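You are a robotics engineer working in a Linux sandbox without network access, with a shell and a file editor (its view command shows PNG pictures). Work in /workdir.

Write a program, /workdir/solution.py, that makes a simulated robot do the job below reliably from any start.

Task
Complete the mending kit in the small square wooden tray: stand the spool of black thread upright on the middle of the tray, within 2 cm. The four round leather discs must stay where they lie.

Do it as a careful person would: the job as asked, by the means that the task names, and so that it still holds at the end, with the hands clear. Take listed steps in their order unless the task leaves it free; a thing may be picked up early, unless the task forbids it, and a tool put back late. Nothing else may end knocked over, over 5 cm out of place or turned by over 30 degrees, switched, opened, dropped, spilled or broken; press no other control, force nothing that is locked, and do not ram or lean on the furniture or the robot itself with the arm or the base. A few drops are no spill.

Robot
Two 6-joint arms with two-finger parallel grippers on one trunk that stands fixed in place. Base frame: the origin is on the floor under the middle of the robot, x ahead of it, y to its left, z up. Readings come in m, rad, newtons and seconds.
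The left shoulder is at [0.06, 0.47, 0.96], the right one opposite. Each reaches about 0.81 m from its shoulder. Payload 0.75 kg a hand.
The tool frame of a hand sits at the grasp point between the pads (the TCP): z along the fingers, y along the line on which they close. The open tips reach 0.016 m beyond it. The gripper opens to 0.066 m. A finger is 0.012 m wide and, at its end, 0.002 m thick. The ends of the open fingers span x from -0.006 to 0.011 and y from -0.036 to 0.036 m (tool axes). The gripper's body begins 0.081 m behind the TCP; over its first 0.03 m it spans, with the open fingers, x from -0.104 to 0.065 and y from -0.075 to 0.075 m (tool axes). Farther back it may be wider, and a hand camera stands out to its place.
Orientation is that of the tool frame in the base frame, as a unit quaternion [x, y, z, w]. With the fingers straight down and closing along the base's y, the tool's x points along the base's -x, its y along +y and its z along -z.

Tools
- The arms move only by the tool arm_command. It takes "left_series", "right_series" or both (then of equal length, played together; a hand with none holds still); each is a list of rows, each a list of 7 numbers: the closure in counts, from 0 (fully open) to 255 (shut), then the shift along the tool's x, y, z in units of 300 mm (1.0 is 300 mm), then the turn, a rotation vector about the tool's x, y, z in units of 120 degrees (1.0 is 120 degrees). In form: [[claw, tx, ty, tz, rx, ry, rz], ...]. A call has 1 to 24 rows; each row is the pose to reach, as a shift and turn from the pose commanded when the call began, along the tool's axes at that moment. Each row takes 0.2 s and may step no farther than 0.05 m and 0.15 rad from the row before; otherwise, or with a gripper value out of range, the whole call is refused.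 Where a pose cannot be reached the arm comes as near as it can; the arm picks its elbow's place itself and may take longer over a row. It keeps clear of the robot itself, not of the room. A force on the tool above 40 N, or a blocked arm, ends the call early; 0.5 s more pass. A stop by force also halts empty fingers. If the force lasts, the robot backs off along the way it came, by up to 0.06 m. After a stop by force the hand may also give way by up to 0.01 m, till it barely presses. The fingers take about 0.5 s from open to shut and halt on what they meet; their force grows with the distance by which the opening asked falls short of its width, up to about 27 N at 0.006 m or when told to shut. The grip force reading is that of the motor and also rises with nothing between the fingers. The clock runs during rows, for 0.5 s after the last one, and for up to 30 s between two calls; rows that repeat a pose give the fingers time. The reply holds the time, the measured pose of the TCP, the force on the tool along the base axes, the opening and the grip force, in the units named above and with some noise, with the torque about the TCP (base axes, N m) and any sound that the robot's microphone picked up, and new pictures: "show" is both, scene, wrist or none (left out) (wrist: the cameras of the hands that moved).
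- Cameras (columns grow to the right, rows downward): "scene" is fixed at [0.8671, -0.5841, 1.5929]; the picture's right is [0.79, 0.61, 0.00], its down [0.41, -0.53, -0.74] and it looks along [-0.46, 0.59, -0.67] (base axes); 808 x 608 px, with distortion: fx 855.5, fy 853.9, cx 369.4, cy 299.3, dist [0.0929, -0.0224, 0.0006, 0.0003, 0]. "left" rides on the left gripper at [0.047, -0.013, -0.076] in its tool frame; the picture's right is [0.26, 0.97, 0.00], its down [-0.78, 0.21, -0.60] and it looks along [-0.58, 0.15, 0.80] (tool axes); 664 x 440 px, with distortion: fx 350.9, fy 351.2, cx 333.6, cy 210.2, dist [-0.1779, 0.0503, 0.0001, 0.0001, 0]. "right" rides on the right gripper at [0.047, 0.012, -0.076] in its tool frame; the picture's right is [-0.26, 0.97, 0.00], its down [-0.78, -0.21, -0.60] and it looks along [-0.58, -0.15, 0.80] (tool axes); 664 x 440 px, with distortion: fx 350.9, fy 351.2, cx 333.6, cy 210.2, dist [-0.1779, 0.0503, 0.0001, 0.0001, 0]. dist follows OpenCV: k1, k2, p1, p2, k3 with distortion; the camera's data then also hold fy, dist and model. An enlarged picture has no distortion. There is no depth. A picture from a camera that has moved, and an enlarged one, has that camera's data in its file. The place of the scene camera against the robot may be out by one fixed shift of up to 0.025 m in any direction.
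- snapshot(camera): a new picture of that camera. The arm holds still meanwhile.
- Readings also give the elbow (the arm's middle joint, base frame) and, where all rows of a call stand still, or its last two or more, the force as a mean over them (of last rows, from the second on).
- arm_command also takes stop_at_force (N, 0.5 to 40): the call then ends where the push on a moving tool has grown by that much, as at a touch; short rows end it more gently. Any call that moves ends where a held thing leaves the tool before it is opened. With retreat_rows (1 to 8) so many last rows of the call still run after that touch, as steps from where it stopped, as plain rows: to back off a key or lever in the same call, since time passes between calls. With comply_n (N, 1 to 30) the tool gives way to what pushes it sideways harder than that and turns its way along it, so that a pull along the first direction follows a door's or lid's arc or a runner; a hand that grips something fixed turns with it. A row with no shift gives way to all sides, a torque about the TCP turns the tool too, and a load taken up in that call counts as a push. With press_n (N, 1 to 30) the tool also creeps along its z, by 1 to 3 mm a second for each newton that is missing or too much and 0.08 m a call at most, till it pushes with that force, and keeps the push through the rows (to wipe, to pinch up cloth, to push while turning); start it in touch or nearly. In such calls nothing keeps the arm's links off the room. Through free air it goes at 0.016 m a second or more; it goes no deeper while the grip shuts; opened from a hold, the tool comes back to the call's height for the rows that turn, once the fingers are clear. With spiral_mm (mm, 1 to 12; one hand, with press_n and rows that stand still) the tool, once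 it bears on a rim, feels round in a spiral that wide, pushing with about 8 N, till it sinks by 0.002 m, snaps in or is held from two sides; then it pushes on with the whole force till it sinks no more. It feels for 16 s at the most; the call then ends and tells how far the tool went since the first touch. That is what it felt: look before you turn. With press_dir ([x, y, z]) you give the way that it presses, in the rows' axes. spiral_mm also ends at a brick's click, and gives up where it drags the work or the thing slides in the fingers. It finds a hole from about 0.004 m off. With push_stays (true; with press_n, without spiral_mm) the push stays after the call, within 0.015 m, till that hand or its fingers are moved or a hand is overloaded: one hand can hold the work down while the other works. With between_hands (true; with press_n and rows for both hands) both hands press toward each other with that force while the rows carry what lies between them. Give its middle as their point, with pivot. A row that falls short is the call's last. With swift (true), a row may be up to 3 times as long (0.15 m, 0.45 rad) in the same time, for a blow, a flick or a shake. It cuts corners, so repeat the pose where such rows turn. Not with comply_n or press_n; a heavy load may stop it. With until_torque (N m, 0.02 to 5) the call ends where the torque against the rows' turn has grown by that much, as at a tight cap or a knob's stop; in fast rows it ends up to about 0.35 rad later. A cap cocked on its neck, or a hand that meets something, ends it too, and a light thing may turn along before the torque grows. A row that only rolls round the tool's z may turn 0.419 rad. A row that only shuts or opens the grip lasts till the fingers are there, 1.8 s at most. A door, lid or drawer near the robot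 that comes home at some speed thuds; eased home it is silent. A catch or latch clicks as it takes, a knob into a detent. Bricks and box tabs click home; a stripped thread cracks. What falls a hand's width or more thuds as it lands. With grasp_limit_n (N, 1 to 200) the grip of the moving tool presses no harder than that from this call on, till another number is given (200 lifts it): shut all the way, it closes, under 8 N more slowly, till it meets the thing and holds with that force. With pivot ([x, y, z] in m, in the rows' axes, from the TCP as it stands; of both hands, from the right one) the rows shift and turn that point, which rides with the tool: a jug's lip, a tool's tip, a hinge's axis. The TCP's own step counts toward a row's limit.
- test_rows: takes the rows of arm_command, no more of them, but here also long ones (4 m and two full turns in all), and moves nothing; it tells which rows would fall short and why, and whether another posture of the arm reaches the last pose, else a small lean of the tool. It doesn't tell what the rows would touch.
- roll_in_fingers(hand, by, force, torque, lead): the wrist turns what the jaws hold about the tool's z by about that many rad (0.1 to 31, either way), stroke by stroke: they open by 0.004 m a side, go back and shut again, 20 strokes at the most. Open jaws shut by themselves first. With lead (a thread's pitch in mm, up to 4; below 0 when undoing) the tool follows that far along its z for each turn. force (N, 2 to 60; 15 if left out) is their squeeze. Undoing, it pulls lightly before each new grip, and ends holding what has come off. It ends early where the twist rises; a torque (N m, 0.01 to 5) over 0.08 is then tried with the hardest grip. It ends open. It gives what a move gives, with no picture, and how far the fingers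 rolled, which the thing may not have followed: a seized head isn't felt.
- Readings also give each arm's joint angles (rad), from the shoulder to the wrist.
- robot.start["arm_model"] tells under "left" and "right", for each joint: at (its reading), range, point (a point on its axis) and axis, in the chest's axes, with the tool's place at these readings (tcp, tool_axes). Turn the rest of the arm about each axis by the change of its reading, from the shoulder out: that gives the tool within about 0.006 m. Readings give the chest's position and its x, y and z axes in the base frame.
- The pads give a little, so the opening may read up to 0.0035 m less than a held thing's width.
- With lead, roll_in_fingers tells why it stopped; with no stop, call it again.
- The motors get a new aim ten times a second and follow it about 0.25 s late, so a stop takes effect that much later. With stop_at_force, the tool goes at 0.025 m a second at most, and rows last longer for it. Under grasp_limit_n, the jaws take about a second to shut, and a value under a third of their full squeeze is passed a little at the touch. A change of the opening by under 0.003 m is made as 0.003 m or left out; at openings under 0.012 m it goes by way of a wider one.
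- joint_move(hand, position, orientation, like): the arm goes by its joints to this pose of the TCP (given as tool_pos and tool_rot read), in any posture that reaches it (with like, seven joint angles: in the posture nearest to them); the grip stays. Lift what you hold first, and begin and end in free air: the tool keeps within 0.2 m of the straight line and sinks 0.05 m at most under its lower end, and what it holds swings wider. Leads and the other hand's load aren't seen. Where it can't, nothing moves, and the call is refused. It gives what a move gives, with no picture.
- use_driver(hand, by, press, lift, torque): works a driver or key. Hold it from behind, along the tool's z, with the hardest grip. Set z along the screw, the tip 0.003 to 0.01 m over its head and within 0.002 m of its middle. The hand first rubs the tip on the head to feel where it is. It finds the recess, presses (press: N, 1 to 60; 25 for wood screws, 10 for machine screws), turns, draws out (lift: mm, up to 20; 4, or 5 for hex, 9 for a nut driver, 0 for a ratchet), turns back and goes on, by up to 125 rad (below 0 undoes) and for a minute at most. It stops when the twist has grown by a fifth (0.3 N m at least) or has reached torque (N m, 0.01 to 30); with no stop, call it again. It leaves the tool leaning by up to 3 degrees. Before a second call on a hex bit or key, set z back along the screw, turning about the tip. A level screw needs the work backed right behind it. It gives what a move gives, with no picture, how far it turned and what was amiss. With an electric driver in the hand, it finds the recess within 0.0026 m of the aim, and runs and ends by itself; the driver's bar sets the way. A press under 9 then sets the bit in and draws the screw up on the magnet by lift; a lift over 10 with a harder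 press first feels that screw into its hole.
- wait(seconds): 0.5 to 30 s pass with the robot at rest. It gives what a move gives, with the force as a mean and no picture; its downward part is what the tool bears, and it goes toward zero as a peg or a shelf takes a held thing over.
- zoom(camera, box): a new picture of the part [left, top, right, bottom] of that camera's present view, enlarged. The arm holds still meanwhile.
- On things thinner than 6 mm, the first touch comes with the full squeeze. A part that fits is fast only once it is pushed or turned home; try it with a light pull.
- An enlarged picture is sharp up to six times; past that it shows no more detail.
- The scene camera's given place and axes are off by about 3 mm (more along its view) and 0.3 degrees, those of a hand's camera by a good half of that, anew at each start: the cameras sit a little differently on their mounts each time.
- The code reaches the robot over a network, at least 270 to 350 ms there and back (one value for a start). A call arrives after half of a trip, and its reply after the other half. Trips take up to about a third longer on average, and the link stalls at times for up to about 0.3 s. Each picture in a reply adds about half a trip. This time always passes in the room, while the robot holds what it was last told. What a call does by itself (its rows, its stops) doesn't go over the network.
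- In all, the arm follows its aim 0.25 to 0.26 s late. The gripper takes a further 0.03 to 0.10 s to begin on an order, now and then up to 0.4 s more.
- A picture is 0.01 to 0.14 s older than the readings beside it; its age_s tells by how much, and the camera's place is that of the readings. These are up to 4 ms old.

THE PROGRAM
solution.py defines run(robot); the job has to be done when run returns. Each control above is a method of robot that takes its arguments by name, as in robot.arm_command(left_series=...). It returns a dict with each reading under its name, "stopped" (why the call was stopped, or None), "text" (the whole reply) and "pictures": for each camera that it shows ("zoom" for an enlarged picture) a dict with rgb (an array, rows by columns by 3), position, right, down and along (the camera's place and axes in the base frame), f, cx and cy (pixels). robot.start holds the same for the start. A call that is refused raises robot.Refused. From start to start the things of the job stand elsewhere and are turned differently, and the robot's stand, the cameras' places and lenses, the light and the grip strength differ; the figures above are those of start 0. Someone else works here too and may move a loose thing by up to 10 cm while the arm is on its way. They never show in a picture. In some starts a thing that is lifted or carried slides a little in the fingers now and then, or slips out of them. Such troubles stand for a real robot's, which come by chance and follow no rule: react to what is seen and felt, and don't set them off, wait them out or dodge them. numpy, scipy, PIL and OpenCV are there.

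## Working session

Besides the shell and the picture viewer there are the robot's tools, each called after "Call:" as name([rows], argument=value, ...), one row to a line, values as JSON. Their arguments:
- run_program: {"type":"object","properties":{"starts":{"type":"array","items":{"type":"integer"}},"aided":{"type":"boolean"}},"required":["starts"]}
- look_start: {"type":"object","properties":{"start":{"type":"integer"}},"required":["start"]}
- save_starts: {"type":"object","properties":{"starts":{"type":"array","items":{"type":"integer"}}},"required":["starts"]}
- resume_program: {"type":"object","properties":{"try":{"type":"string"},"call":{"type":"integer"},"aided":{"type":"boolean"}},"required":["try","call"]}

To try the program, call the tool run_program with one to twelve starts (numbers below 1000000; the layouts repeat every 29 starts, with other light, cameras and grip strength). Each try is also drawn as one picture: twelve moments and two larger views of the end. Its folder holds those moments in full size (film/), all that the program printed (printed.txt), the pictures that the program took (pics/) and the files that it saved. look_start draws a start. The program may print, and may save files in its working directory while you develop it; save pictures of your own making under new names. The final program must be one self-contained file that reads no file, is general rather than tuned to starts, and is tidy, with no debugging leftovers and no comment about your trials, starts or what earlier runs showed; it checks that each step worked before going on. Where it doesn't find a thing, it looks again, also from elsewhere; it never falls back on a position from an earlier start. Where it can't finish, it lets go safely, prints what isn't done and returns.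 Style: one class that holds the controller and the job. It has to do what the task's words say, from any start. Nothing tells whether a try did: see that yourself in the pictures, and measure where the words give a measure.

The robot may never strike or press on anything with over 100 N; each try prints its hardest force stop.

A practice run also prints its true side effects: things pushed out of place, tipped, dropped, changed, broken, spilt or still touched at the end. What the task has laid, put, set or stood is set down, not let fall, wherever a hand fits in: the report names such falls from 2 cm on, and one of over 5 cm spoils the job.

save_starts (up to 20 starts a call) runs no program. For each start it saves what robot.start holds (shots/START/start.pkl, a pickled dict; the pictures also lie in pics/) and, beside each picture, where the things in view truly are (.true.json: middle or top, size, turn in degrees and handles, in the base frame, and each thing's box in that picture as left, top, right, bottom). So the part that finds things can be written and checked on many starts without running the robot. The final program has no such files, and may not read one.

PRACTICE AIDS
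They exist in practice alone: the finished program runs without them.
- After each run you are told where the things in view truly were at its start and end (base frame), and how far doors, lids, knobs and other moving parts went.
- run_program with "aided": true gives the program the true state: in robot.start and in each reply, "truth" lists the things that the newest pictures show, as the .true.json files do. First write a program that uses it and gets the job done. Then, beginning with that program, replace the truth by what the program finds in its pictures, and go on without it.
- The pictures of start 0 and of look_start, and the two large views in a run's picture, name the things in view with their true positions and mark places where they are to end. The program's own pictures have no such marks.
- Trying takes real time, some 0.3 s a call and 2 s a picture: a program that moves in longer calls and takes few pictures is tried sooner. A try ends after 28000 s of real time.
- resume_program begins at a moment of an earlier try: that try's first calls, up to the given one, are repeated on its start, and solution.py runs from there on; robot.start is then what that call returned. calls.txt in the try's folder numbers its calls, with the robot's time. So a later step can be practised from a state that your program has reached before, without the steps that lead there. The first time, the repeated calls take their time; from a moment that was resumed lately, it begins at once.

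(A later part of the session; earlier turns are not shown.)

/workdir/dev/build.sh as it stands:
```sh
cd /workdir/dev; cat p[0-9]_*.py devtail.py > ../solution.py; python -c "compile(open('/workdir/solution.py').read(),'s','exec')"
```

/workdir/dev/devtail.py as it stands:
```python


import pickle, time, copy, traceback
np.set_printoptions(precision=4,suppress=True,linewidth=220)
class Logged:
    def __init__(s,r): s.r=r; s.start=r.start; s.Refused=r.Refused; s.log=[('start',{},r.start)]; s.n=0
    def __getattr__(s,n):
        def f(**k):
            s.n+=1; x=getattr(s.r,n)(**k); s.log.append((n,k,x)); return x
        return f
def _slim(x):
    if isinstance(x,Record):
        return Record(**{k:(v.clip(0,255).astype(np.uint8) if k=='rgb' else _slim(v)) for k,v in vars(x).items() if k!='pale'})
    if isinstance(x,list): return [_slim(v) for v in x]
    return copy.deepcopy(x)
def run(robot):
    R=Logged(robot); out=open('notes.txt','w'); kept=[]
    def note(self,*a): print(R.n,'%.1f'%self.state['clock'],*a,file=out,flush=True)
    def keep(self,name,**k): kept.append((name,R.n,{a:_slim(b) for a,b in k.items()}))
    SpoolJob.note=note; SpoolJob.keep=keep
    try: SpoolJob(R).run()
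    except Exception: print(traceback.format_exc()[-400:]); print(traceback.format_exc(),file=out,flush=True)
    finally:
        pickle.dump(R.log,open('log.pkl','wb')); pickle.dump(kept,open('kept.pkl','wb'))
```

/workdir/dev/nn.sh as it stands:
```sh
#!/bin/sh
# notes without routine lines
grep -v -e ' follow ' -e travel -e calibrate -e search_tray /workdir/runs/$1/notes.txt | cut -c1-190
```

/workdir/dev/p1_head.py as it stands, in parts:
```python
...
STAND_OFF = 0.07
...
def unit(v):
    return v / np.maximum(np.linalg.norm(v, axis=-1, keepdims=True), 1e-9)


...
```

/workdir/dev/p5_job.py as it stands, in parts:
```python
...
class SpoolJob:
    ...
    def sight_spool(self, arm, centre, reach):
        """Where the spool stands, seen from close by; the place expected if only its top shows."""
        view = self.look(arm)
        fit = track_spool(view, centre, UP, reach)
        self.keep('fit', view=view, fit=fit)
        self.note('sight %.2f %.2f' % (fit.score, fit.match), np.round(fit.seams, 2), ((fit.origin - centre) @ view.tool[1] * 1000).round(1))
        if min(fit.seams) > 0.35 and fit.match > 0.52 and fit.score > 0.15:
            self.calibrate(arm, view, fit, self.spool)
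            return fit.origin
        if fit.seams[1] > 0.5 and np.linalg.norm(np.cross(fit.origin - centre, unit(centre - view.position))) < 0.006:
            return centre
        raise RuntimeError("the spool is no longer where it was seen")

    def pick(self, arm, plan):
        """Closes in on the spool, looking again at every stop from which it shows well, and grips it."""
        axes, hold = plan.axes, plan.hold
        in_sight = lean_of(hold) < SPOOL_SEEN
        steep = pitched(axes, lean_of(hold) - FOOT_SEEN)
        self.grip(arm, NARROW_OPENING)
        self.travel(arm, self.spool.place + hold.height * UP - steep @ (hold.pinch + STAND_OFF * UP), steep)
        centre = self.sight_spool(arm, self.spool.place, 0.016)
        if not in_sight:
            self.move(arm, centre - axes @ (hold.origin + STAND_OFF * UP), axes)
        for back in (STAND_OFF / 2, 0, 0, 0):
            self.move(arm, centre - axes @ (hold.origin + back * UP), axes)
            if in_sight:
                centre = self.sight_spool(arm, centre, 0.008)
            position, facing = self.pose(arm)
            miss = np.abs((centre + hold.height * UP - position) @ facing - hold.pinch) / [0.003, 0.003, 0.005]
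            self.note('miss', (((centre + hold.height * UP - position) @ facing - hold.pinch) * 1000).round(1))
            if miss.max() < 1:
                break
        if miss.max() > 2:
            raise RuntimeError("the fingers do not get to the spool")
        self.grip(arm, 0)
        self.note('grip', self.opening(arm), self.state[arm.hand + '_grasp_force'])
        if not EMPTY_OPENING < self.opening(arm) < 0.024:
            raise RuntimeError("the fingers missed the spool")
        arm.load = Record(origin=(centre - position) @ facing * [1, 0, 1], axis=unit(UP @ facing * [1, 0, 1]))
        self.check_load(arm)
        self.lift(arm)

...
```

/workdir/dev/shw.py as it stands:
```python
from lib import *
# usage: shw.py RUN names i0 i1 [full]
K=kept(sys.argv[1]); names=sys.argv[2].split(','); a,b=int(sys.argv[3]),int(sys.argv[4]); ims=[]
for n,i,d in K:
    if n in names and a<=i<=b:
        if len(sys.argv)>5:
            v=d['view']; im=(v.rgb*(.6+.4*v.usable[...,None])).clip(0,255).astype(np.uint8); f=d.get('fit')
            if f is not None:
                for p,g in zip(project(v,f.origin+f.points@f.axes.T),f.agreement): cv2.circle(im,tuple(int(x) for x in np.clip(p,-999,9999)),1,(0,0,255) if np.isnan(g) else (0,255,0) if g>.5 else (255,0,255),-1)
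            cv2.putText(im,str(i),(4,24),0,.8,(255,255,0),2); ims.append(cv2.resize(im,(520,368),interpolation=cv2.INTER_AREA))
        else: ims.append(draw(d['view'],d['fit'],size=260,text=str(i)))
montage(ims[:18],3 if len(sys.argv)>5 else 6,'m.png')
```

View /workdir/dev/m.png

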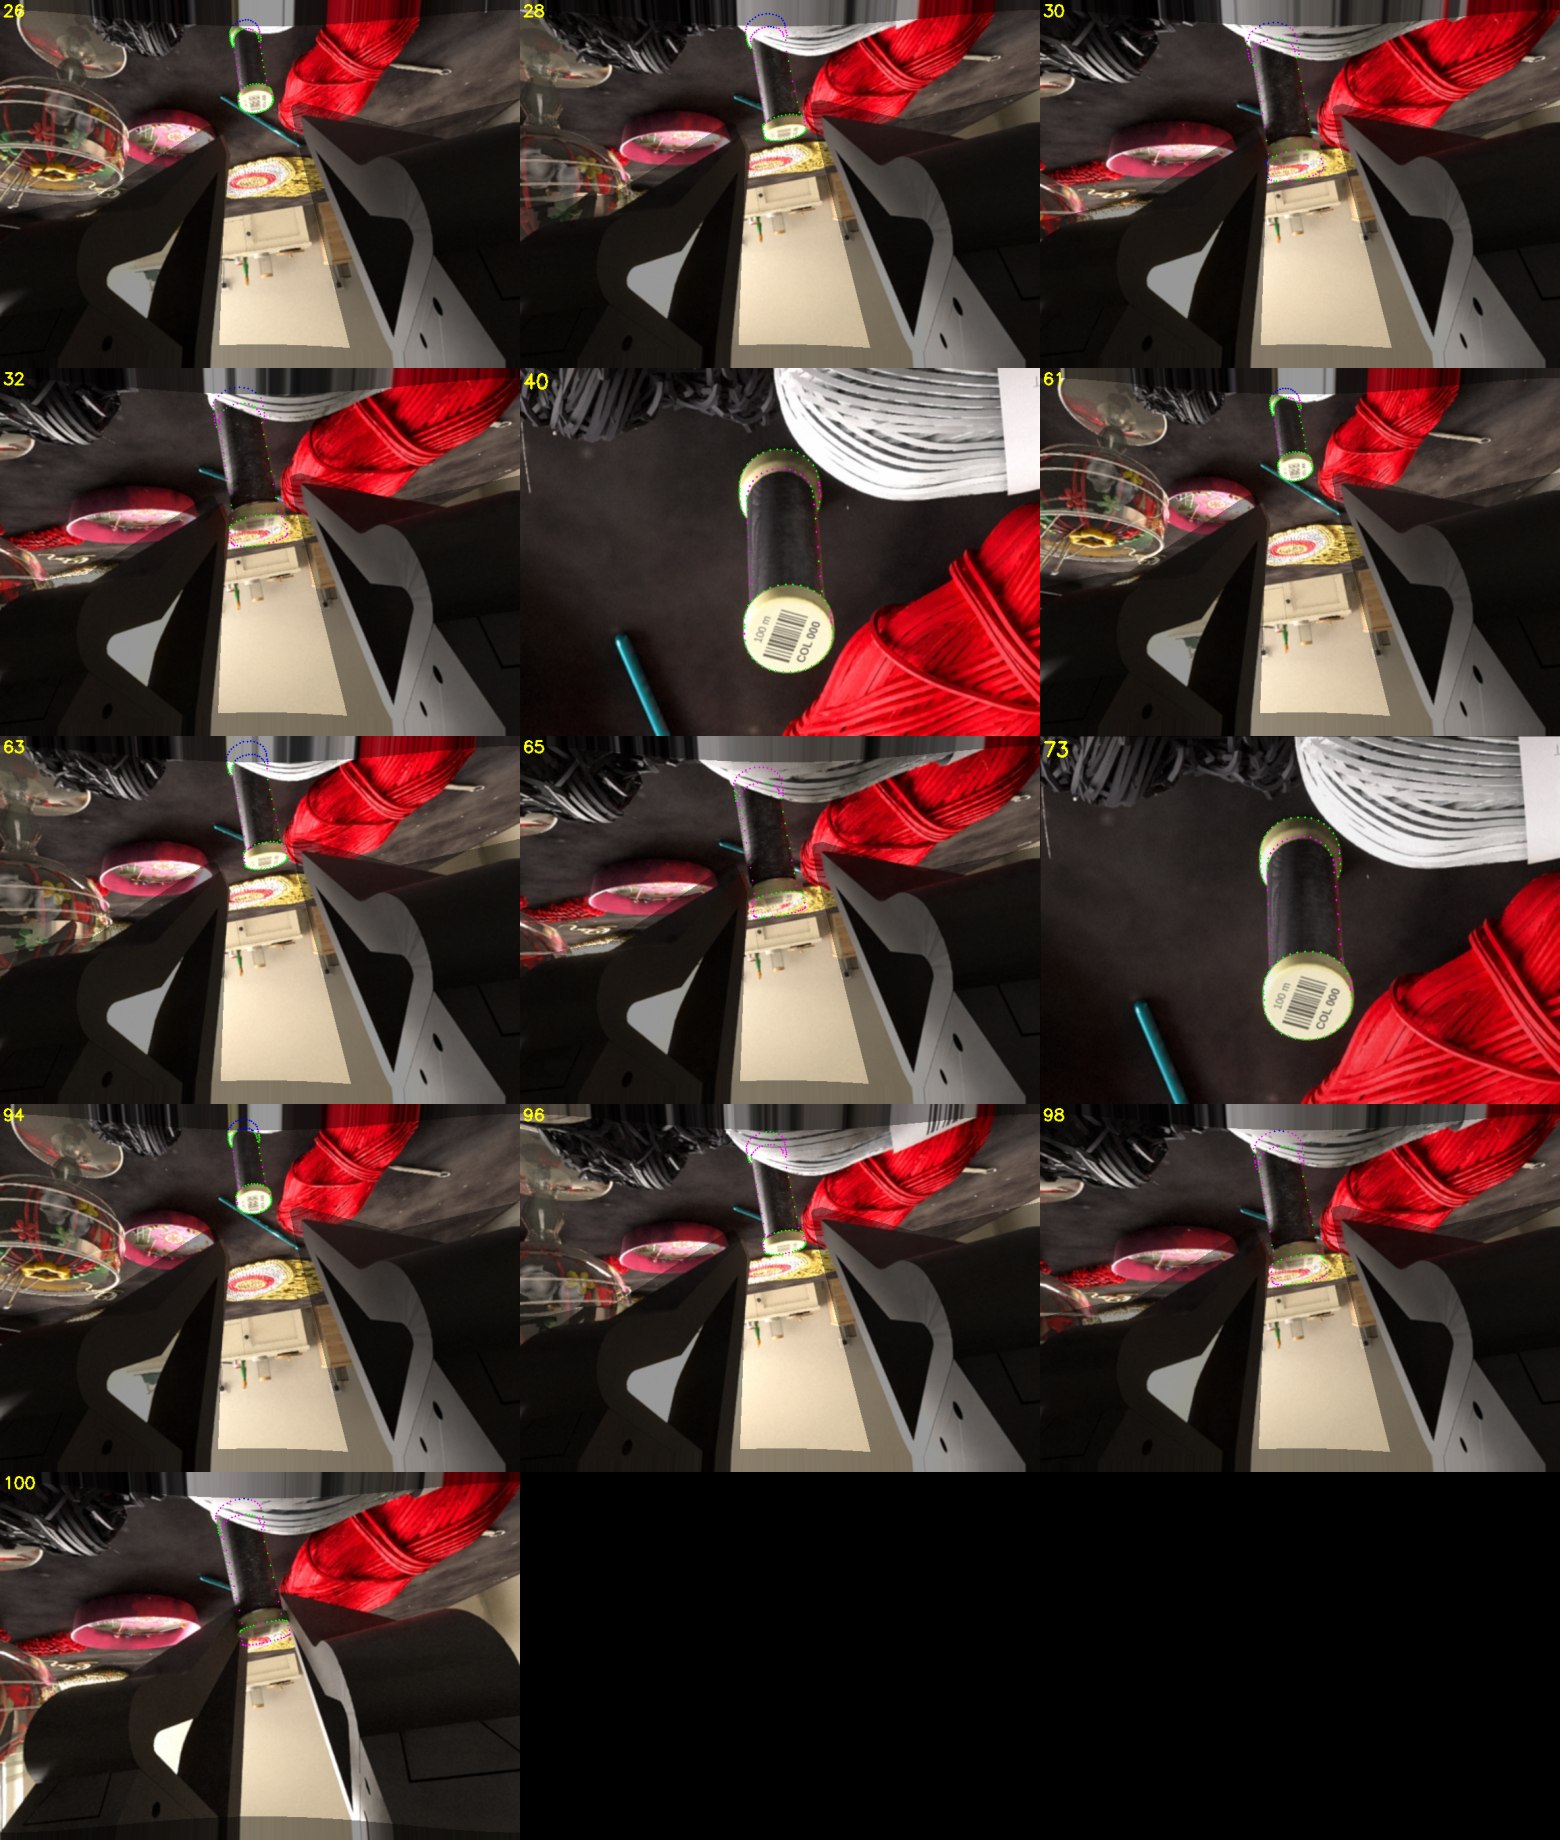

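```bash
cd /workdir/dev && python - <<'E'
s=open('p5_job.py').read()
s=s.replace("unit(centre - view.position))) < 0.006:","unit(centre - view.position))) < 0.01:")
s=s.replace("for back in (STAND_OFF / 2, 0, 0, 0):","for back in (STAND_OFF / 2, 0, 0):")
s=s.replace("/ [0.003, 0.003, 0.005]","/ [0.004, 0.0035, 0.005]")
s=s.replace("if miss.max() > 2:","if miss.max() > 1.7:")
open('p5_job.py','w').write(s)
E
sh build.sh; python -c "import sys; sys.path.insert(0,'/workdir'); import solution"
```

```text
(no output)
```

Call:
run_program(starts=[16,20,21,22,23,26,28,1029,2057,3111,4242,5303], aided=true)

```text
start 16: the program ran to its end; ended at 100 s after 52 calls; force stops 0; side effects: none; picture: runs/017_start16/film.png
truly, at the start (base frame, m): thread spool middle [0.641, -0.092, 0.778], turned 150.0 degrees; wooden tray top [0.441, 0.002, 0.754], turned 31.0 degrees; leather disc middle [0.431, -0.035, 0.756], turned 31.0 degrees; leather disc middle [0.403, 0.011, 0.756], turned 31.0 degrees; leather disc middle [0.45, 0.039, 0.756], turned 31.0 degrees; yarn end middle [0.481, -0.215, 0.751]; wooden tray middle [0.441, 0.002, 0.756], turned 31.0 degrees; banded yarn skein middle [0.542, -0.111, 0.774]; leather disc middle [0.478, -0.007, 0.756], turned 31.0 degrees; part-used yarn skein middle [0.571, -0.187, 0.769]; wool needle middle [0.569, 0.053, 0.751], turned 113.0 degrees; sewing needle middle [0.66, -0.185, 0.842], turned 175.0 degrees; sewing needle middle [0.671, -0.2, 0.845], turned 175.0 degrees; yarn skein middle [0.61, -0.031, 0.77]; yarn tangle middle [0.635, -0.157, 0.762]; pincushion middle [0.685, -0.186, 0.816], turned 175.0 degrees
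truly, at the end (base frame, m): thread spool middle [0.444, 0.002, 0.782], turned -117.0 degrees; wooden tray top [0.441, 0.002, 0.754], turned 31.0 degrees; yarn end middle [0.481, -0.215, 0.751]
Done: the spool stands 2 mm from the middle of the tray.

start 20: the program ran to its end; ended at 311 s after 123 calls; force stops 0; side effects: none; picture: runs/017_start20/film.png
truly, at the start (base frame, m): thread spool middle [0.629, -0.107, 0.778], turned -36.0 degrees; wooden tray top [0.494, 0.02, 0.754], turned 127.0 degrees; leather disc middle [0.456, 0.025, 0.756], turned 127.0 degrees; leather disc middle [0.499, 0.058, 0.756], turned 127.0 degrees; wooden tray middle [0.494, 0.02, 0.756], turned 127.0 degrees; leather disc middle [0.488, -0.018, 0.756], turned 127.0 degrees; leather disc middle [0.531, 0.015, 0.756], turned 127.0 degrees; yarn end middle [0.481, -0.215, 0.751]; wool needle middle [0.569, 0.053, 0.751], turned 113.0 degrees; banded yarn skein middle [0.542, -0.111, 0.774]; part-used yarn skein middle [0.571, -0.187, 0.769]; yarn skein middle [0.61, -0.031, 0.77]; sewing needle middle [0.66, -0.185, 0.842], turned 175.0 degrees; sewing needle middle [0.671, -0.2, 0.845], turned 175.0 degrees; steel pin middle [0.685, -0.2, 0.845], turned 175.0 degrees; steel pin middle [0.688, -0.195, 0.842], turned 175.0 degrees
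truly, at the end (base frame, m): thread spool middle [0.645, -0.102, 0.778], turned -38.0 degrees; wooden tray top [0.494, 0.02, 0.754], turned 127.0 degrees; yarn end middle [0.481, -0.215, 0.751]
Starting over: the tray is not under the spool
Starting over: the tray is not under the spool
Starting over: the tray is not under the spool
Starting over: the tray is not under the spool
Starting over: the tray is not under the spool
Starting over: the tray is not under the spool
Starting over: the tray is not under the spool
Starting over: the tray is not under the spool
Not done: the spool does not stand on the middle of the tray.

start 21: the program ran to its end; ended at 98 s after 51 calls; force stops 0; side effects: none; picture: runs/017_start21/film.png
truly, at the start (base frame, m): thread spool middle [0.68, -0.144, 0.778], turned -140.0 degrees; wooden tray top [0.509, -0.016, 0.754], turned 131.0 degrees; yarn end middle [0.516, -0.25, 0.751]; leather disc middle [0.506, -0.054, 0.756], turned 131.0 degrees; banded yarn skein middle [0.578, -0.146, 0.774]; leather disc middle [0.471, -0.013, 0.756], turned 131.0 degrees; wooden tray middle [0.509, -0.016, 0.756], turned 131.0 degrees; part-used yarn skein middle [0.606, -0.222, 0.769]; leather disc middle [0.512, 0.023, 0.756], turned 131.0 degrees; leather disc middle [0.547, -0.018, 0.756], turned 131.0 degrees; sewing needle middle [0.695, -0.22, 0.842], turned 175.0 degrees; yarn skein middle [0.645, -0.066, 0.77]; sewing needle middle [0.707, -0.236, 0.845], turned 175.0 degrees; yarn tangle middle [0.67, -0.192, 0.762]; steel pin middle [0.721, -0.235, 0.845], turned 175.0 degrees; steel pin middle [0.723, -0.23, 0.842], turned 175.0 degrees
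truly, at the end (base frame, m): thread spool middle [0.511, -0.015, 0.782], turned -84.0 degrees; wooden tray top [0.509, -0.016, 0.754], turned 131.0 degrees; yarn end middle [0.516, -0.25, 0.751]
Done: the spool stands 2 mm from the middle of the tray.

start 22: the program ran to its end; ended at 95 s after 52 calls; force stops 0; side effects: none; picture: runs/017_start22/film.png
truly, at the start (base frame, m): thread spool middle [0.58, -0.217, 0.778], turned 112.0 degrees; wooden tray top [0.478, 0.038, 0.754], turned 168.0 degrees; leather disc middle [0.457, 0.07, 0.756], turned 168.0 degrees; leather disc middle [0.446, 0.017, 0.756], turned 168.0 degrees; wooden tray middle [0.478, 0.038, 0.756], turned 168.0 degrees; leather disc middle [0.51, 0.059, 0.756], turned 168.0 degrees; sewing needle middle [0.635, -0.197, 0.842], turned 130.0 degrees; leather disc middle [0.499, 0.006, 0.756], turned 168.0 degrees; clear lid middle [0.578, -0.303, 0.752], turned 85.0 degrees; thread end middle [0.659, -0.224, 0.835]; clear box middle [0.655, -0.35, 0.79], turned 96.0 degrees; satin band middle [0.572, -0.471, 0.77], its own corners [[0.561, -0.415, 0.789], [0.557, -0.508, 0.789], [0.587, -0.517, 0.75], [0.581, -0.429, 0.789]], 26% lying open; pincushion middle [0.653, -0.216, 0.816], turned 130.0 degrees; satin band middle [0.602, -0.452, 0.77], its own corners [[0.587, -0.409, 0.75], [0.589, -0.488, 0.789], [0.621, -0.493, 0.789], [0.618, -0.417, 0.789]], 29% lying open; crochet spike middle [0.643, -0.341, 0.763]; stem glass middle [0.653, -0.216, 0.795], turned -90.0 degrees
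truly, at the end (base frame, m): thread spool middle [0.478, 0.039, 0.782], turned 132.0 degrees; wooden tray top [0.478, 0.038, 0.754], turned 168.0 degrees; satin band middle [0.572, -0.471, 0.77], its own corners [[0.561, -0.415, 0.789], [0.557, -0.508, 0.789], [0.587, -0.517, 0.75], [0.581, -0.429, 0.789]], 26% lying open; satin band middle [0.602, -0.452, 0.77], its own corners [[0.587, -0.409, 0.75], [0.589, -0.488, 0.789], [0.621, -0.493, 0.789], [0.618, -0.417, 0.789]], 29% lying open; masked display head middle [0.716, -0.562, 0.91], turned -90.0 degrees; clear lid middle [0.578, -0.303, 0.752], turned 85.0 degrees; clear box middle [0.655, -0.35, 0.79], turned 96.0 degrees
Done: the spool stands 0 mm from the middle of the tray.

start 23: the program ran to its end; ended at 156 s after 84 calls; force stops 0; side effects: none; picture: runs/017_start23/film.png
truly, at the start (base frame, m): thread spool middle [0.674, -0.215, 0.778], turned 133.0 degrees; wooden tray top [0.484, -0.008, 0.754], turned 115.0 degrees; yarn end middle [0.488, -0.192, 0.751]; leather disc middle [0.448, 0.005, 0.756], turned 115.0 degrees; wooden tray middle [0.484, -0.008, 0.756], turned 115.0 degrees; leather disc middle [0.497, 0.028, 0.756], turned 115.0 degrees; leather disc middle [0.471, -0.044, 0.756], turned 115.0 degrees; part-used yarn skein middle [0.572, -0.236, 0.769]; leather disc middle [0.52, -0.021, 0.756], turned 115.0 degrees; sewing needle middle [0.635, -0.297, 0.842], turned 130.0 degrees; sewing needle middle [0.633, -0.316, 0.845], turned 130.0 degrees; banded yarn skein middle [0.605, -0.162, 0.774]; steel pin middle [0.643, -0.326, 0.845], turned 130.0 degrees; steel pin middle [0.646, -0.329, 0.845], turned 130.0 degrees; steel pin middle [0.651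, -0.33, 0.84], turned 130.0 degrees; thread end middle [0.659, -0.324, 0.835]
truly, at the end (base frame, m): thread spool middle [0.486, -0.008, 0.782], turned -114.0 degrees; wooden tray top [0.484, -0.008, 0.754], turned 115.0 degrees; satin band middle [0.572, -0.571, 0.77], its own corners [[0.561, -0.515, 0.789], [0.557, -0.608, 0.789], [0.587, -0.617, 0.75], [0.58, -0.529, 0.789]], 26% lying open; sewing needle middle [0.633, -0.316, 0.845], turned 130.0 degrees; steel pin middle [0.643, -0.326, 0.845], turned 130.0 degrees; steel pin middle [0.646, -0.329, 0.845], turned 130.0 degrees; clear lid middle [0.578, -0.404, 0.752], turned 85.0 degrees; satin band middle [0.602, -0.552, 0.77], its own corners [[0.587, -0.509, 0.75], [0.589, -0.588, 0.789], [0.621, -0.593, 0.789], [0.618, -0.517, 0.789]], 29% lying open; steel pin middle [0.651, -0.33, 0.84], turned 130.0 degrees; sewing needle middle [0.635, -0.297, 0.842], turned 130.0 degrees; clear box middle [0.655, -0.45, 0.79], turned 96.0 degrees; thread end middle [0.659, -0.324, 0.835]; pincushion middle [0.653, -0.316, 0.816], turned 130.0 degrees; crochet spike middle [0.643, -0.441, 0.763]; stem glass middle [0.653, -0.316, 0.795], turned -90.0 degrees
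Starting over: the spool is no longer where it was seen
Done: the spool stands 1 mm from the middle of the tray.

start 26: the program ran to its end; ended at 99 s after 51 calls; force stops 0; side effects: none; picture: runs/017_start26/film.png
truly, at the start (base frame, m): thread spool middle [0.676, -0.127, 0.778], turned 150.0 degrees; wooden tray top [0.476, -0.043, 0.754], turned -127.0 degrees; leather disc middle [0.481, -0.081, 0.756], turned -127.0 degrees; leather disc middle [0.438, -0.049, 0.756], turned -127.0 degrees; yarn end middle [0.516, -0.25, 0.751]; wooden tray middle [0.476, -0.043, 0.756], turned -127.0 degrees; banded yarn skein middle [0.578, -0.146, 0.774]; leather disc middle [0.514, -0.038, 0.756], turned -127.0 degrees; leather disc middle [0.47, -0.005, 0.756], turned -127.0 degrees; part-used yarn skein middle [0.606, -0.222, 0.769]; sewing needle middle [0.695, -0.22, 0.842], turned 175.0 degrees; sewing needle middle [0.707, -0.236, 0.845], turned 175.0 degrees; yarn skein middle [0.645, -0.066, 0.77]; yarn tangle middle [0.67, -0.192, 0.762]; steel pin middle [0.721, -0.235, 0.845], turned 175.0 degrees; steel pin middle [0.723, -0.23, 0.842], turned 175.0 degrees
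truly, at the end (base frame, m): thread spool middle [0.477, -0.041, 0.782], turned 102.0 degrees; wooden tray top [0.476, -0.043, 0.754], turned -127.0 degrees; yarn end middle [0.516, -0.25, 0.751]
Done: the spool stands 2 mm from the middle of the tray.

start 28: the program ran to its end; ended at 107 s after 53 calls; force stops 0; side effects: none; picture: runs/017_start28/film.png
truly, at the start (base frame, m): thread spool middle [0.675, -0.116, 0.778], turned -34.0 degrees; wooden tray top [0.452, -0.091, 0.754], turned 142.0 degrees; leather disc middle [0.447, -0.053, 0.756], turned 142.0 degrees; leather disc middle [0.414, -0.096, 0.756], turned 142.0 degrees; wooden tray middle [0.452, -0.091, 0.756], turned 142.0 degrees; leather disc middle [0.49, -0.086, 0.756], turned 142.0 degrees; leather disc middle [0.457, -0.129, 0.756], turned 142.0 degrees; wool needle middle [0.604, 0.018, 0.751], turned 113.0 degrees; banded yarn skein middle [0.578, -0.146, 0.774]; yarn end middle [0.516, -0.25, 0.751]; yarn skein middle [0.645, -0.066, 0.77]; part-used yarn skein middle [0.606, -0.222, 0.769]
truly, at the end (base frame, m): thread spool middle [0.453, -0.088, 0.782], turned -111.0 degrees; wooden tray top [0.452, -0.091, 0.754], turned 142.0 degrees; yarn end middle [0.516, -0.25, 0.751]
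Done: the spool stands 4 mm from the middle of the tray.

start 1029: the program ran to its end; ended at 159 s after 86 calls; force stops 0; side effects: none; picture: runs/017_start1029/film.png
truly, at the start (base frame, m): thread spool middle [0.653, -0.123, 0.778], turned 134.0 degrees; wooden tray top [0.432, -0.023, 0.754], turned -70.0 degrees; yarn end middle [0.481, -0.215, 0.751]; leather disc middle [0.416, -0.058, 0.756], turned -70.0 degrees; banded yarn skein middle [0.542, -0.111, 0.774]; part-used yarn skein middle [0.571, -0.187, 0.769]; leather disc middle [0.467, -0.039, 0.756], turned -70.0 degrees; wooden tray middle [0.432, -0.023, 0.756], turned -70.0 degrees; leather disc middle [0.397, -0.007, 0.756], turned -70.0 degrees; leather disc middle [0.448, 0.011, 0.756], turned -70.0 degrees; sewing needle middle [0.66, -0.185, 0.842], turned 175.0 degrees; yarn tangle middle [0.635, -0.157, 0.762]; pincushion middle [0.685, -0.186, 0.816], turned 175.0 degrees; thread end middle [0.695, -0.187, 0.835]; yarn skein middle [0.61, -0.031, 0.77]; stem glass middle [0.685, -0.186, 0.795], turned -45.0 degrees
truly, at the end (base frame, m): thread spool middle [0.433, -0.018, 0.782], turned 103.0 degrees; wooden tray top [0.432, -0.023, 0.754], turned -70.0 degrees; yarn end middle [0.481, -0.215, 0.751]
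Starting over: the spool is no longer where it was seen
Done: the spool stands 4 mm from the middle of the tray.

start 2057: the program ran to its end; ended at 130 s after 68 calls; force stops 2, the hardest at 40 N; side effects: none; picture: runs/017_start2057/film.png
truly, at the start (base frame, m): thread spool middle [0.671, -0.112, 0.778], turned 175.0 degrees; wooden tray top [0.475, 0.092, 0.754], turned 40.0 degrees; leather disc middle [0.437, 0.095, 0.756], turned 40.0 degrees; leather disc middle [0.478, 0.13, 0.756], turned 40.0 degrees; wooden tray middle [0.475, 0.092, 0.756], turned 40.0 degrees; leather disc middle [0.472, 0.054, 0.756], turned 40.0 degrees; leather disc middle [0.513, 0.089, 0.756], turned 40.0 degrees; yarn end middle [0.488, -0.092, 0.751]; part-used yarn skein middle [0.572, -0.136, 0.769]; sewing needle middle [0.635, -0.197, 0.842], turned 130.0 degrees; thread end middle [0.659, -0.224, 0.835]; banded yarn skein middle [0.605, -0.062, 0.774]; pincushion middle [0.653, -0.216, 0.816], turned 130.0 degrees; clear lid middle [0.578, -0.304, 0.752], turned 85.0 degrees; stem glass middle [0.653, -0.216, 0.795], turned -90.0 degrees; yarn tangle middle [0.638, -0.16, 0.762]
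truly, at the end (base frame, m): thread spool middle [0.471, 0.085, 0.782], turned -157.0 degrees; wooden tray top [0.475, 0.092, 0.754], turned 40.0 degrees; masked display head middle [0.716, -0.562, 0.91], turned -90.0 degrees
Done: the spool stands 8 mm from the middle of the tray.

start 3111: the program ran to its end; ended at 96 s after 50 calls; force stops 0; side effects: none; picture: runs/017_start3111/film.png
truly, at the start (base frame, m): thread spool middle [0.64, -0.112, 0.778], turned -145.0 degrees; wooden tray top [0.42, -0.014, 0.754], turned 81.0 degrees; yarn end middle [0.481, -0.215, 0.751]; leather disc middle [0.398, 0.017, 0.756], turned 81.0 degrees; banded yarn skein middle [0.542, -0.111, 0.774]; part-used yarn skein middle [0.571, -0.187, 0.769]; wooden tray middle [0.42, -0.014, 0.756], turned 81.0 degrees; leather disc middle [0.442, -0.045, 0.756], turned 81.0 degrees; leather disc middle [0.389, -0.037, 0.756], turned 81.0 degrees; leather disc middle [0.451, 0.008, 0.756], turned 81.0 degrees; sewing needle middle [0.66, -0.185, 0.842], turned 175.0 degrees; sewing needle middle [0.671, -0.2, 0.845], turned 175.0 degrees; steel pin middle [0.685, -0.2, 0.845], turned 175.0 degrees; steel pin middle [0.688, -0.195, 0.842], turned 175.0 degrees; steel pin middle [0.69, -0.2, 0.845], turned 175.0 degrees; steel pin middle [0.694, -0.198, 0.84], turned 175.0 degrees
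truly, at the end (base frame, m): thread spool middle [0.421, -0.013, 0.782], turned -30.0 degrees; wooden tray top [0.42, -0.014, 0.754], turned 81.0 degrees; yarn end middle [0.481, -0.215, 0.751]
Done: the spool stands 2 mm from the middle of the tray.

start 4242: the program ran to its end; ended at 106 s after 53 calls; force stops 0; side effects: none; picture: runs/017_start4242/film.png
truly, at the start (base frame, m): thread spool middle [0.64, -0.112, 0.778], turned -145.0 degrees; wooden tray top [0.42, -0.014, 0.754], turned 81.0 degrees; yarn end middle [0.481, -0.215, 0.751]; leather disc middle [0.389, -0.037, 0.756], turned 81.0 degrees; leather disc middle [0.442, -0.045, 0.756], turned 81.0 degrees; banded yarn skein middle [0.542, -0.111, 0.774]; wooden tray middle [0.42, -0.014, 0.756], turned 81.0 degrees; leather disc middle [0.398, 0.017, 0.756], turned 81.0 degrees; part-used yarn skein middle [0.571, -0.187, 0.769]; leather disc middle [0.451, 0.008, 0.756], turned 81.0 degrees; sewing needle middle [0.66, -0.185, 0.842], turned 175.0 degrees; sewing needle middle [0.671, -0.2, 0.845], turned 175.0 degrees; yarn tangle middle [0.635, -0.157, 0.762]; yarn skein middle [0.61, -0.031, 0.77]; pincushion middle [0.685, -0.186, 0.816], turned 175.0 degrees; stem glass middle [0.685, -0.186, 0.795], turned -45.0 degrees
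truly, at the end (base frame, m): thread spool middle [0.421, -0.013, 0.782], turned -40.0 degrees; wooden tray top [0.42, -0.014, 0.754], turned 81.0 degrees; yarn end middle [0.481, -0.215, 0.751]
Done: the spool stands 1 mm from the middle of the tray.

start 5303: the program ran to its end; ended at 98 s after 52 calls; force stops 0; side effects: none; picture: runs/017_start5303/film.png
truly, at the start (base frame, m): thread spool middle [0.653, -0.195, 0.778], turned -32.0 degrees; wooden tray top [0.469, 0.026, 0.754], turned 51.0 degrees; yarn end middle [0.516, -0.18, 0.751]; leather disc middle [0.431, 0.022, 0.756], turned 51.0 degrees; leather disc middle [0.465, 0.064, 0.756], turned 51.0 degrees; wooden tray middle [0.469, 0.026, 0.756], turned 51.0 degrees; leather disc middle [0.473, -0.012, 0.756], turned 51.0 degrees; banded yarn skein middle [0.578, -0.075, 0.774]; leather disc middle [0.507, 0.03, 0.756], turned 51.0 degrees; part-used yarn skein middle [0.606, -0.152, 0.769]; sewing needle middle [0.695, -0.15, 0.842], turned 175.0 degrees; sewing needle middle [0.707, -0.165, 0.845], turned 175.0 degrees; steel pin middle [0.721, -0.165, 0.845], turned 175.0 degrees; wool needle middle [0.604, 0.088, 0.751], turned 113.0 degrees; steel pin middle [0.725, -0.165, 0.845], turned 175.0 degrees; yarn tangle middle [0.67, -0.122, 0.762]
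truly, at the end (base frame, m): thread spool middle [0.468, 0.027, 0.782], turned -31.0 degrees; wooden tray top [0.469, 0.026, 0.754], turned 51.0 degrees
Done: the spool stands 1 mm from the middle of the tray.
```

```bash
cd /workdir/dev && sh nn.sh 017_start20 | cut -c1-130 | head -24; python shw.py 017_start20 tray 30 70 full; for s in 23 1029 2057; do echo; sh nn.sh 017_start$s | cut -c1-150; done
```

```text
5 9.3 zoom 0.66 -> 0.56 0.52 [ 0.647 -0.112  0.781] [ 0.647 -0.112  0.781]
23 36.8 plan right lean 34.0 0.017 | gap 0.026 room 0.020 yaw -16 | gap 0.058 room 0.025 yaw 3
26 43.8 sight 0.67 0.91 [0.94 0.91] [ 2.4  1.7 -3. ]
28 47.1 sight 0.67 0.87 [0.9  0.88] [-0.1 -0.6  0.3]
28 47.1 miss [ 4.2 -3.  38. ]
30 50.3 sight 0.54 0.57 [0.44 0.71] [-0.4 -0.3 -0.1]
30 50.3 miss [-2.6 -0.5 -0.5]
31 52.9 grip 0.0143 33.4
32 52.9 load worth 0.58 match 0.64 [12.4 -0.9 15. ] [-32.8  -1.3 -46.9] was [11.2 -0.  16.7] [-31.6  -0.  -47.8] 0.0143
32 52.9 lift [0.018 0.018 0.06 ]
38 68.4 load worth 0.61 match 0.65 [11.4 -0.9 14.3] [-32.1  -0.9 -47.5] was [12.4 -0.9 15. ] [-32.8  -1.3 -46.9] 0.0143
40 74.5 load worth 0.59 match 0.62 [12.4 -0.3 15.2] [-32.6  -0.9 -47.1] was [11.4 -0.9 14.3] [-32.1  -0.9 -47.5] 0.0143
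40 74.5 hover tray 0.34 [-5.7  6.3 -8.4]
40 74.5 Starting over: the tray is not under the spool ight_elbow: [0.2312, -0.2638, 1.108] right joints allow a turn about the to
47 94.8 load worth 0.67 match 0.70 [12.  -0.9 15.2] [-33.4  -0.4 -46.5] was [12.4 -0.3 15.2] [-32.6  -0.9 -47.1] 0.0143
49 101.1 load worth 0.56 match 0.58 [11.8 -0.3 14.9] [-32.8   0.2 -47. ] was [12.  -0.9 15.2] [-33.4  -0.4 -46.5] 0.0143
49 101.1 hover tray 0.28 [-11.6   7.3  -2.6]
49 101.1 Starting over: the tray is not under the spool ght_elbow: [0.2371, -0.2639, 1.0999] right joints allow a turn about the t
56 121.9 load worth 0.71 match 0.73 [11.7 -0.4 15. ] [-33.4  -0.2 -46.5] was [11.8 -0.3 14.9] [-32.8   0.2 -47. ] 0.0143
58 127.9 load worth 0.55 match 0.60 [11.9 -1.4 14.9] [-32.7  -0.2 -47. ] was [11.7 -0.4 15. ] [-33.4  -0.2 -46.5] 0.0143
58 127.9 hover tray 0.29 [-6.4  6.1  4.2]
58 127.9 Starting over: the tray is not under the spool right_elbow: [0.236, -0.261, 1.0968] right joints allow a turn about the t
67 153.8 load worth 0.56 match 0.59 [12.4 -0.9 14.3] [-33.1  -0.1 -46.7] was [11.9 -1.4 14.9] [-32.7  -0.2 -47. ] 0.0143
69 159.8 load worth 0.58 match 0.61 [12.3 -0.9 15.1] [-32.9   0.2 -46.9] was [12.4 -0.9 14.3] [-33.1  -0.1 -46.7] 0.0143

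5 8.9 zoom 0.83 -> 0.72 0.68 [ 0.678 -0.211  0.768] [ 0.678 -0.211  0.768]
23 37.3 plan right lean 40.0 0.017 | gap 0.020 room 0.016 yaw -35 | gap 0.072 room 0.021 yaw 18
26 44.5 sight 0.77 0.82 [0.86 0.89] [ 2.3 -0.1 -3.1]
28 47.6 sight 0.47 0.61 [0.5  0.78] [ 0.4  0.5 -1.3]
28 47.6 miss [-0.4 -1.2 33.7]
30 50.7 sight 0.21 0.41 [0.33 0.49] [-4.  -0.7  3.9]
30 50.7 Starting over: the spool is no longer where it was seen t_elbow: [0.312, -0.3251, 1.055] right joints allow a turn about the tool's z of: [1.9
38 67.8 zoom 0.83 -> 0.70 0.66 [ 0.686 -0.209  0.773] [ 0.685 -0.208  0.774]
56 95.8 plan right lean 42.0 0.017 | gap 0.020 room 0.019 yaw -35 | gap 0.068 room 0.021 yaw 21
59 102.7 sight 0.73 0.87 [0.91 0.9 ] [ 2.4 -0.6 -1.6]
61 105.9 sight 0.00 0.55 [0.34 0.79] [-0.5  0.4 -0.5]
61 105.9 miss [-1.1  1.7 33.3]
63 109.0 sight 0.43 0.39 [0.19 0.54] [ 1.4  0.1 -4.2]
63 109.0 miss [-0.  -2.1  0.2]
64 111.5 grip 0.0135 32.9
65 111.5 load worth 0.37 match 0.45 [14.9  1.6 14. ] [-36.3   0.2 -44.3] was [15.9 -0.  15.8] [-38.4   0.  -42.5] 0.0135
65 111.5 lift [0.025 0.    0.06 ]
70 122.9 load worth 0.46 match 0.58 [18.4  3.   8.2] [-38.9  -0.3 -42.1] was [15.9 -0.  15.8] [-38.4   0.  -42.5] 0.0119
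72 129.2 load worth 0.54 match 0.62 [17.5  2.8  8.9] [-40.2  -0.4 -40.8] was [18.4  3.   8.2] [-38.9  -0.3 -42.1] 0.0119
72 129.2 hover tray 0.92 [-0.1 -3.8 -3.2]
74 132.9 load worth 0.58 match 0.62 [17.3  2.6  9.2] [-40.4  -0.3 -40.7] was [17.5  2.8  8.9] [-40.2  -0.4 -40.8] 0.0119
76 137.4 foot 0.005 [ 2.3  0.8 -0.6]
78 140.6 released [-0.7 -0.4 -0.9]
81 147.3 final tray 0.74 spool 0.73 0.83 [ 1.6 -0.1 32. ] 0.8

5 9.3 zoom 0.84 -> 0.69 0.72 [ 0.64  -0.135  0.764] [ 0.642 -0.134  0.759]
23 36.1 plan right lean 44.0 0.017 | gap 0.011 room 0.019 yaw -14 | gap 0.065 room 0.023 yaw -72
26 43.0 sight 0.62 0.84 [0.94 0.9 ] [ 2.3  0.8 -4.5]
28 46.5 sight 0.52 0.65 [0.88 0.44] [-0.8  0.5 -1.7]
28 46.5 miss [-3.7 -0.6 31.9]
30 49.6 sight 0.64 0.56 [0.76 0.32] [ 0.3  0.1 -1.6]
30 49.6 Starting over: the spool is no longer where it was seen t_elbow: [0.306, -0.317, 1.06] right joints allow a turn about the tool's z of: [2.269
38 67.2 zoom 0.84 -> 0.74 0.75 [ 0.68  -0.133  0.77 ] [ 0.677 -0.133  0.773]
56 94.0 plan right lean 44.0 0.017 | gap 0.013 room 0.019 yaw -14 | gap 0.065 room 0.023 yaw -72
59 100.9 sight 0.63 0.85 [0.95 0.9 ] [ 2.4  0.3 -3.9]
61 104.4 sight 0.55 0.69 [0.88 0.48] [-0.1  0.3 -1.4]
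61 104.4 miss [ 1.4  0.3 34. ]
63 107.5 sight 0.64 0.62 [0.78 0.44] [ 0.2  0.1 -1.6]
63 107.5 miss [2.2 0.7 0.2]
64 110.0 grip 0.0149 32.9
65 110.0 load worth 0.53 match 0.61 [19.5 -2.2 14.7] [-40.1   0.5 -40.9] was [18.5  0.  15.5] [-39.7   0.  -41.3] 0.0149
65 110.0 lift [0.018 0.018 0.06 ]
70 120.9 load worth 0.60 match 0.66 [20.2 -2.3 14.9] [-40.1  -0.6 -40.9] was [19.5 -2.2 14.7] [-40.1   0.5 -40.9] 0.0147
73 129.5 load worth 0.46 match 0.57 [21.4 -2.5 11.2] [-41.   0. -40.] was [20.2 -2.3 14.9] [-40.1  -0.6 -40.9] 0.0134
73 129.5 hover tray 0.61 [-1.6  2.3 -2.9]
75 133.1 load worth 0.56 match 0.60 [21.  -2.  10.3] [-41.   -0.1 -40. ] was [21.4 -2.5 11.2] [-41.   0. -40.] 0.0134
77 137.4 foot 0.005 [ 2.   0.5 -1.2]
78 139.0 foot 0.009000000000000001 [ 4.   0.6 -1.9]
80 142.4 released [-0.2  0.9 -0. ]
83 150.7 final tray 0.70 spool 0.63 0.73 [ 0.4  4.3 31.9] 1.9

5 10.7 zoom 0.76 -> 0.60 0.62 [ 0.678 -0.098  0.775] [ 0.678 -0.098  0.776]
23 40.0 plan right lean 46.0 0.02 | gap 0.012 room 0.002 yaw -27 | gap 0.067 room 0.020 yaw -17
26 46.8 sight 0.71 0.82 [0.87 0.85] [ 5.3 -2.2 -4.6]
27 49.2 STOP [ 0.649  1.038  0.686 -0.417  0.927  0.707] [ 0.003 -0.009  0.058 -0.042 -0.063  0.037] [-22.6, -18.6, -1.1]
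29 52.4 sight 0.30 0.57 [0.   0.84] [ 1.5  1.  -4.4]
29 52.4 miss [ 9.9 -3.5 38.8]
31 55.9 sight 0.26 0.55 [0.  0.8] [ 1.7  0.5 -4. ]
31 55.9 miss [14.8 -5.1  9.6]
33 58.7 sight 0.57 0.48 [0.32 0.84] [-6.7  0.1 -0.4]
33 58.7 miss [0.6 1.3 0.7]
34 61.4 grip 0.0163 28.2
35 61.4 load worth 0.46 match 0.55 [ 9.9 -0.4 23.9] [-43.8  -6.1 -36.4] was [19.5  0.  21.6] [-41.3  -0.  -39.8] 0.0163
35 61.4 lift [ 0.018 -0.018  0.06 ]
36 66.0 STOP [ 0.599  1.068  0.635 -0.55   0.784  0.742] [-0.042 -0.072 -0.086  0.124  0.089 -0.176] [-17.4, -12.9, -1.8]
43 80.6 hover tray 0.52 [-3.8 -0.5 -0.7]
47 88.5 foot 0.005 [2.5 1.1 1.6]
49 91.7 released [ 1.  -1.4  0.5]
52 98.1 final tray 0.42 spool 0.65 0.75 [-3.8 -7.8 32.1] 0.6
60 115.1 zoom 0.73 -> 0.60 0.65 [0.48  0.088 0.773] [0.48  0.088 0.772]
64 121.1 final tray 0.55 spool 0.65 0.78 [-3.6 -6.7 32. ] 0.7
66 123.7 final tray 0.56 spool 0.65 0.78 [-3.7 -6.7 32. ] 0.4
```

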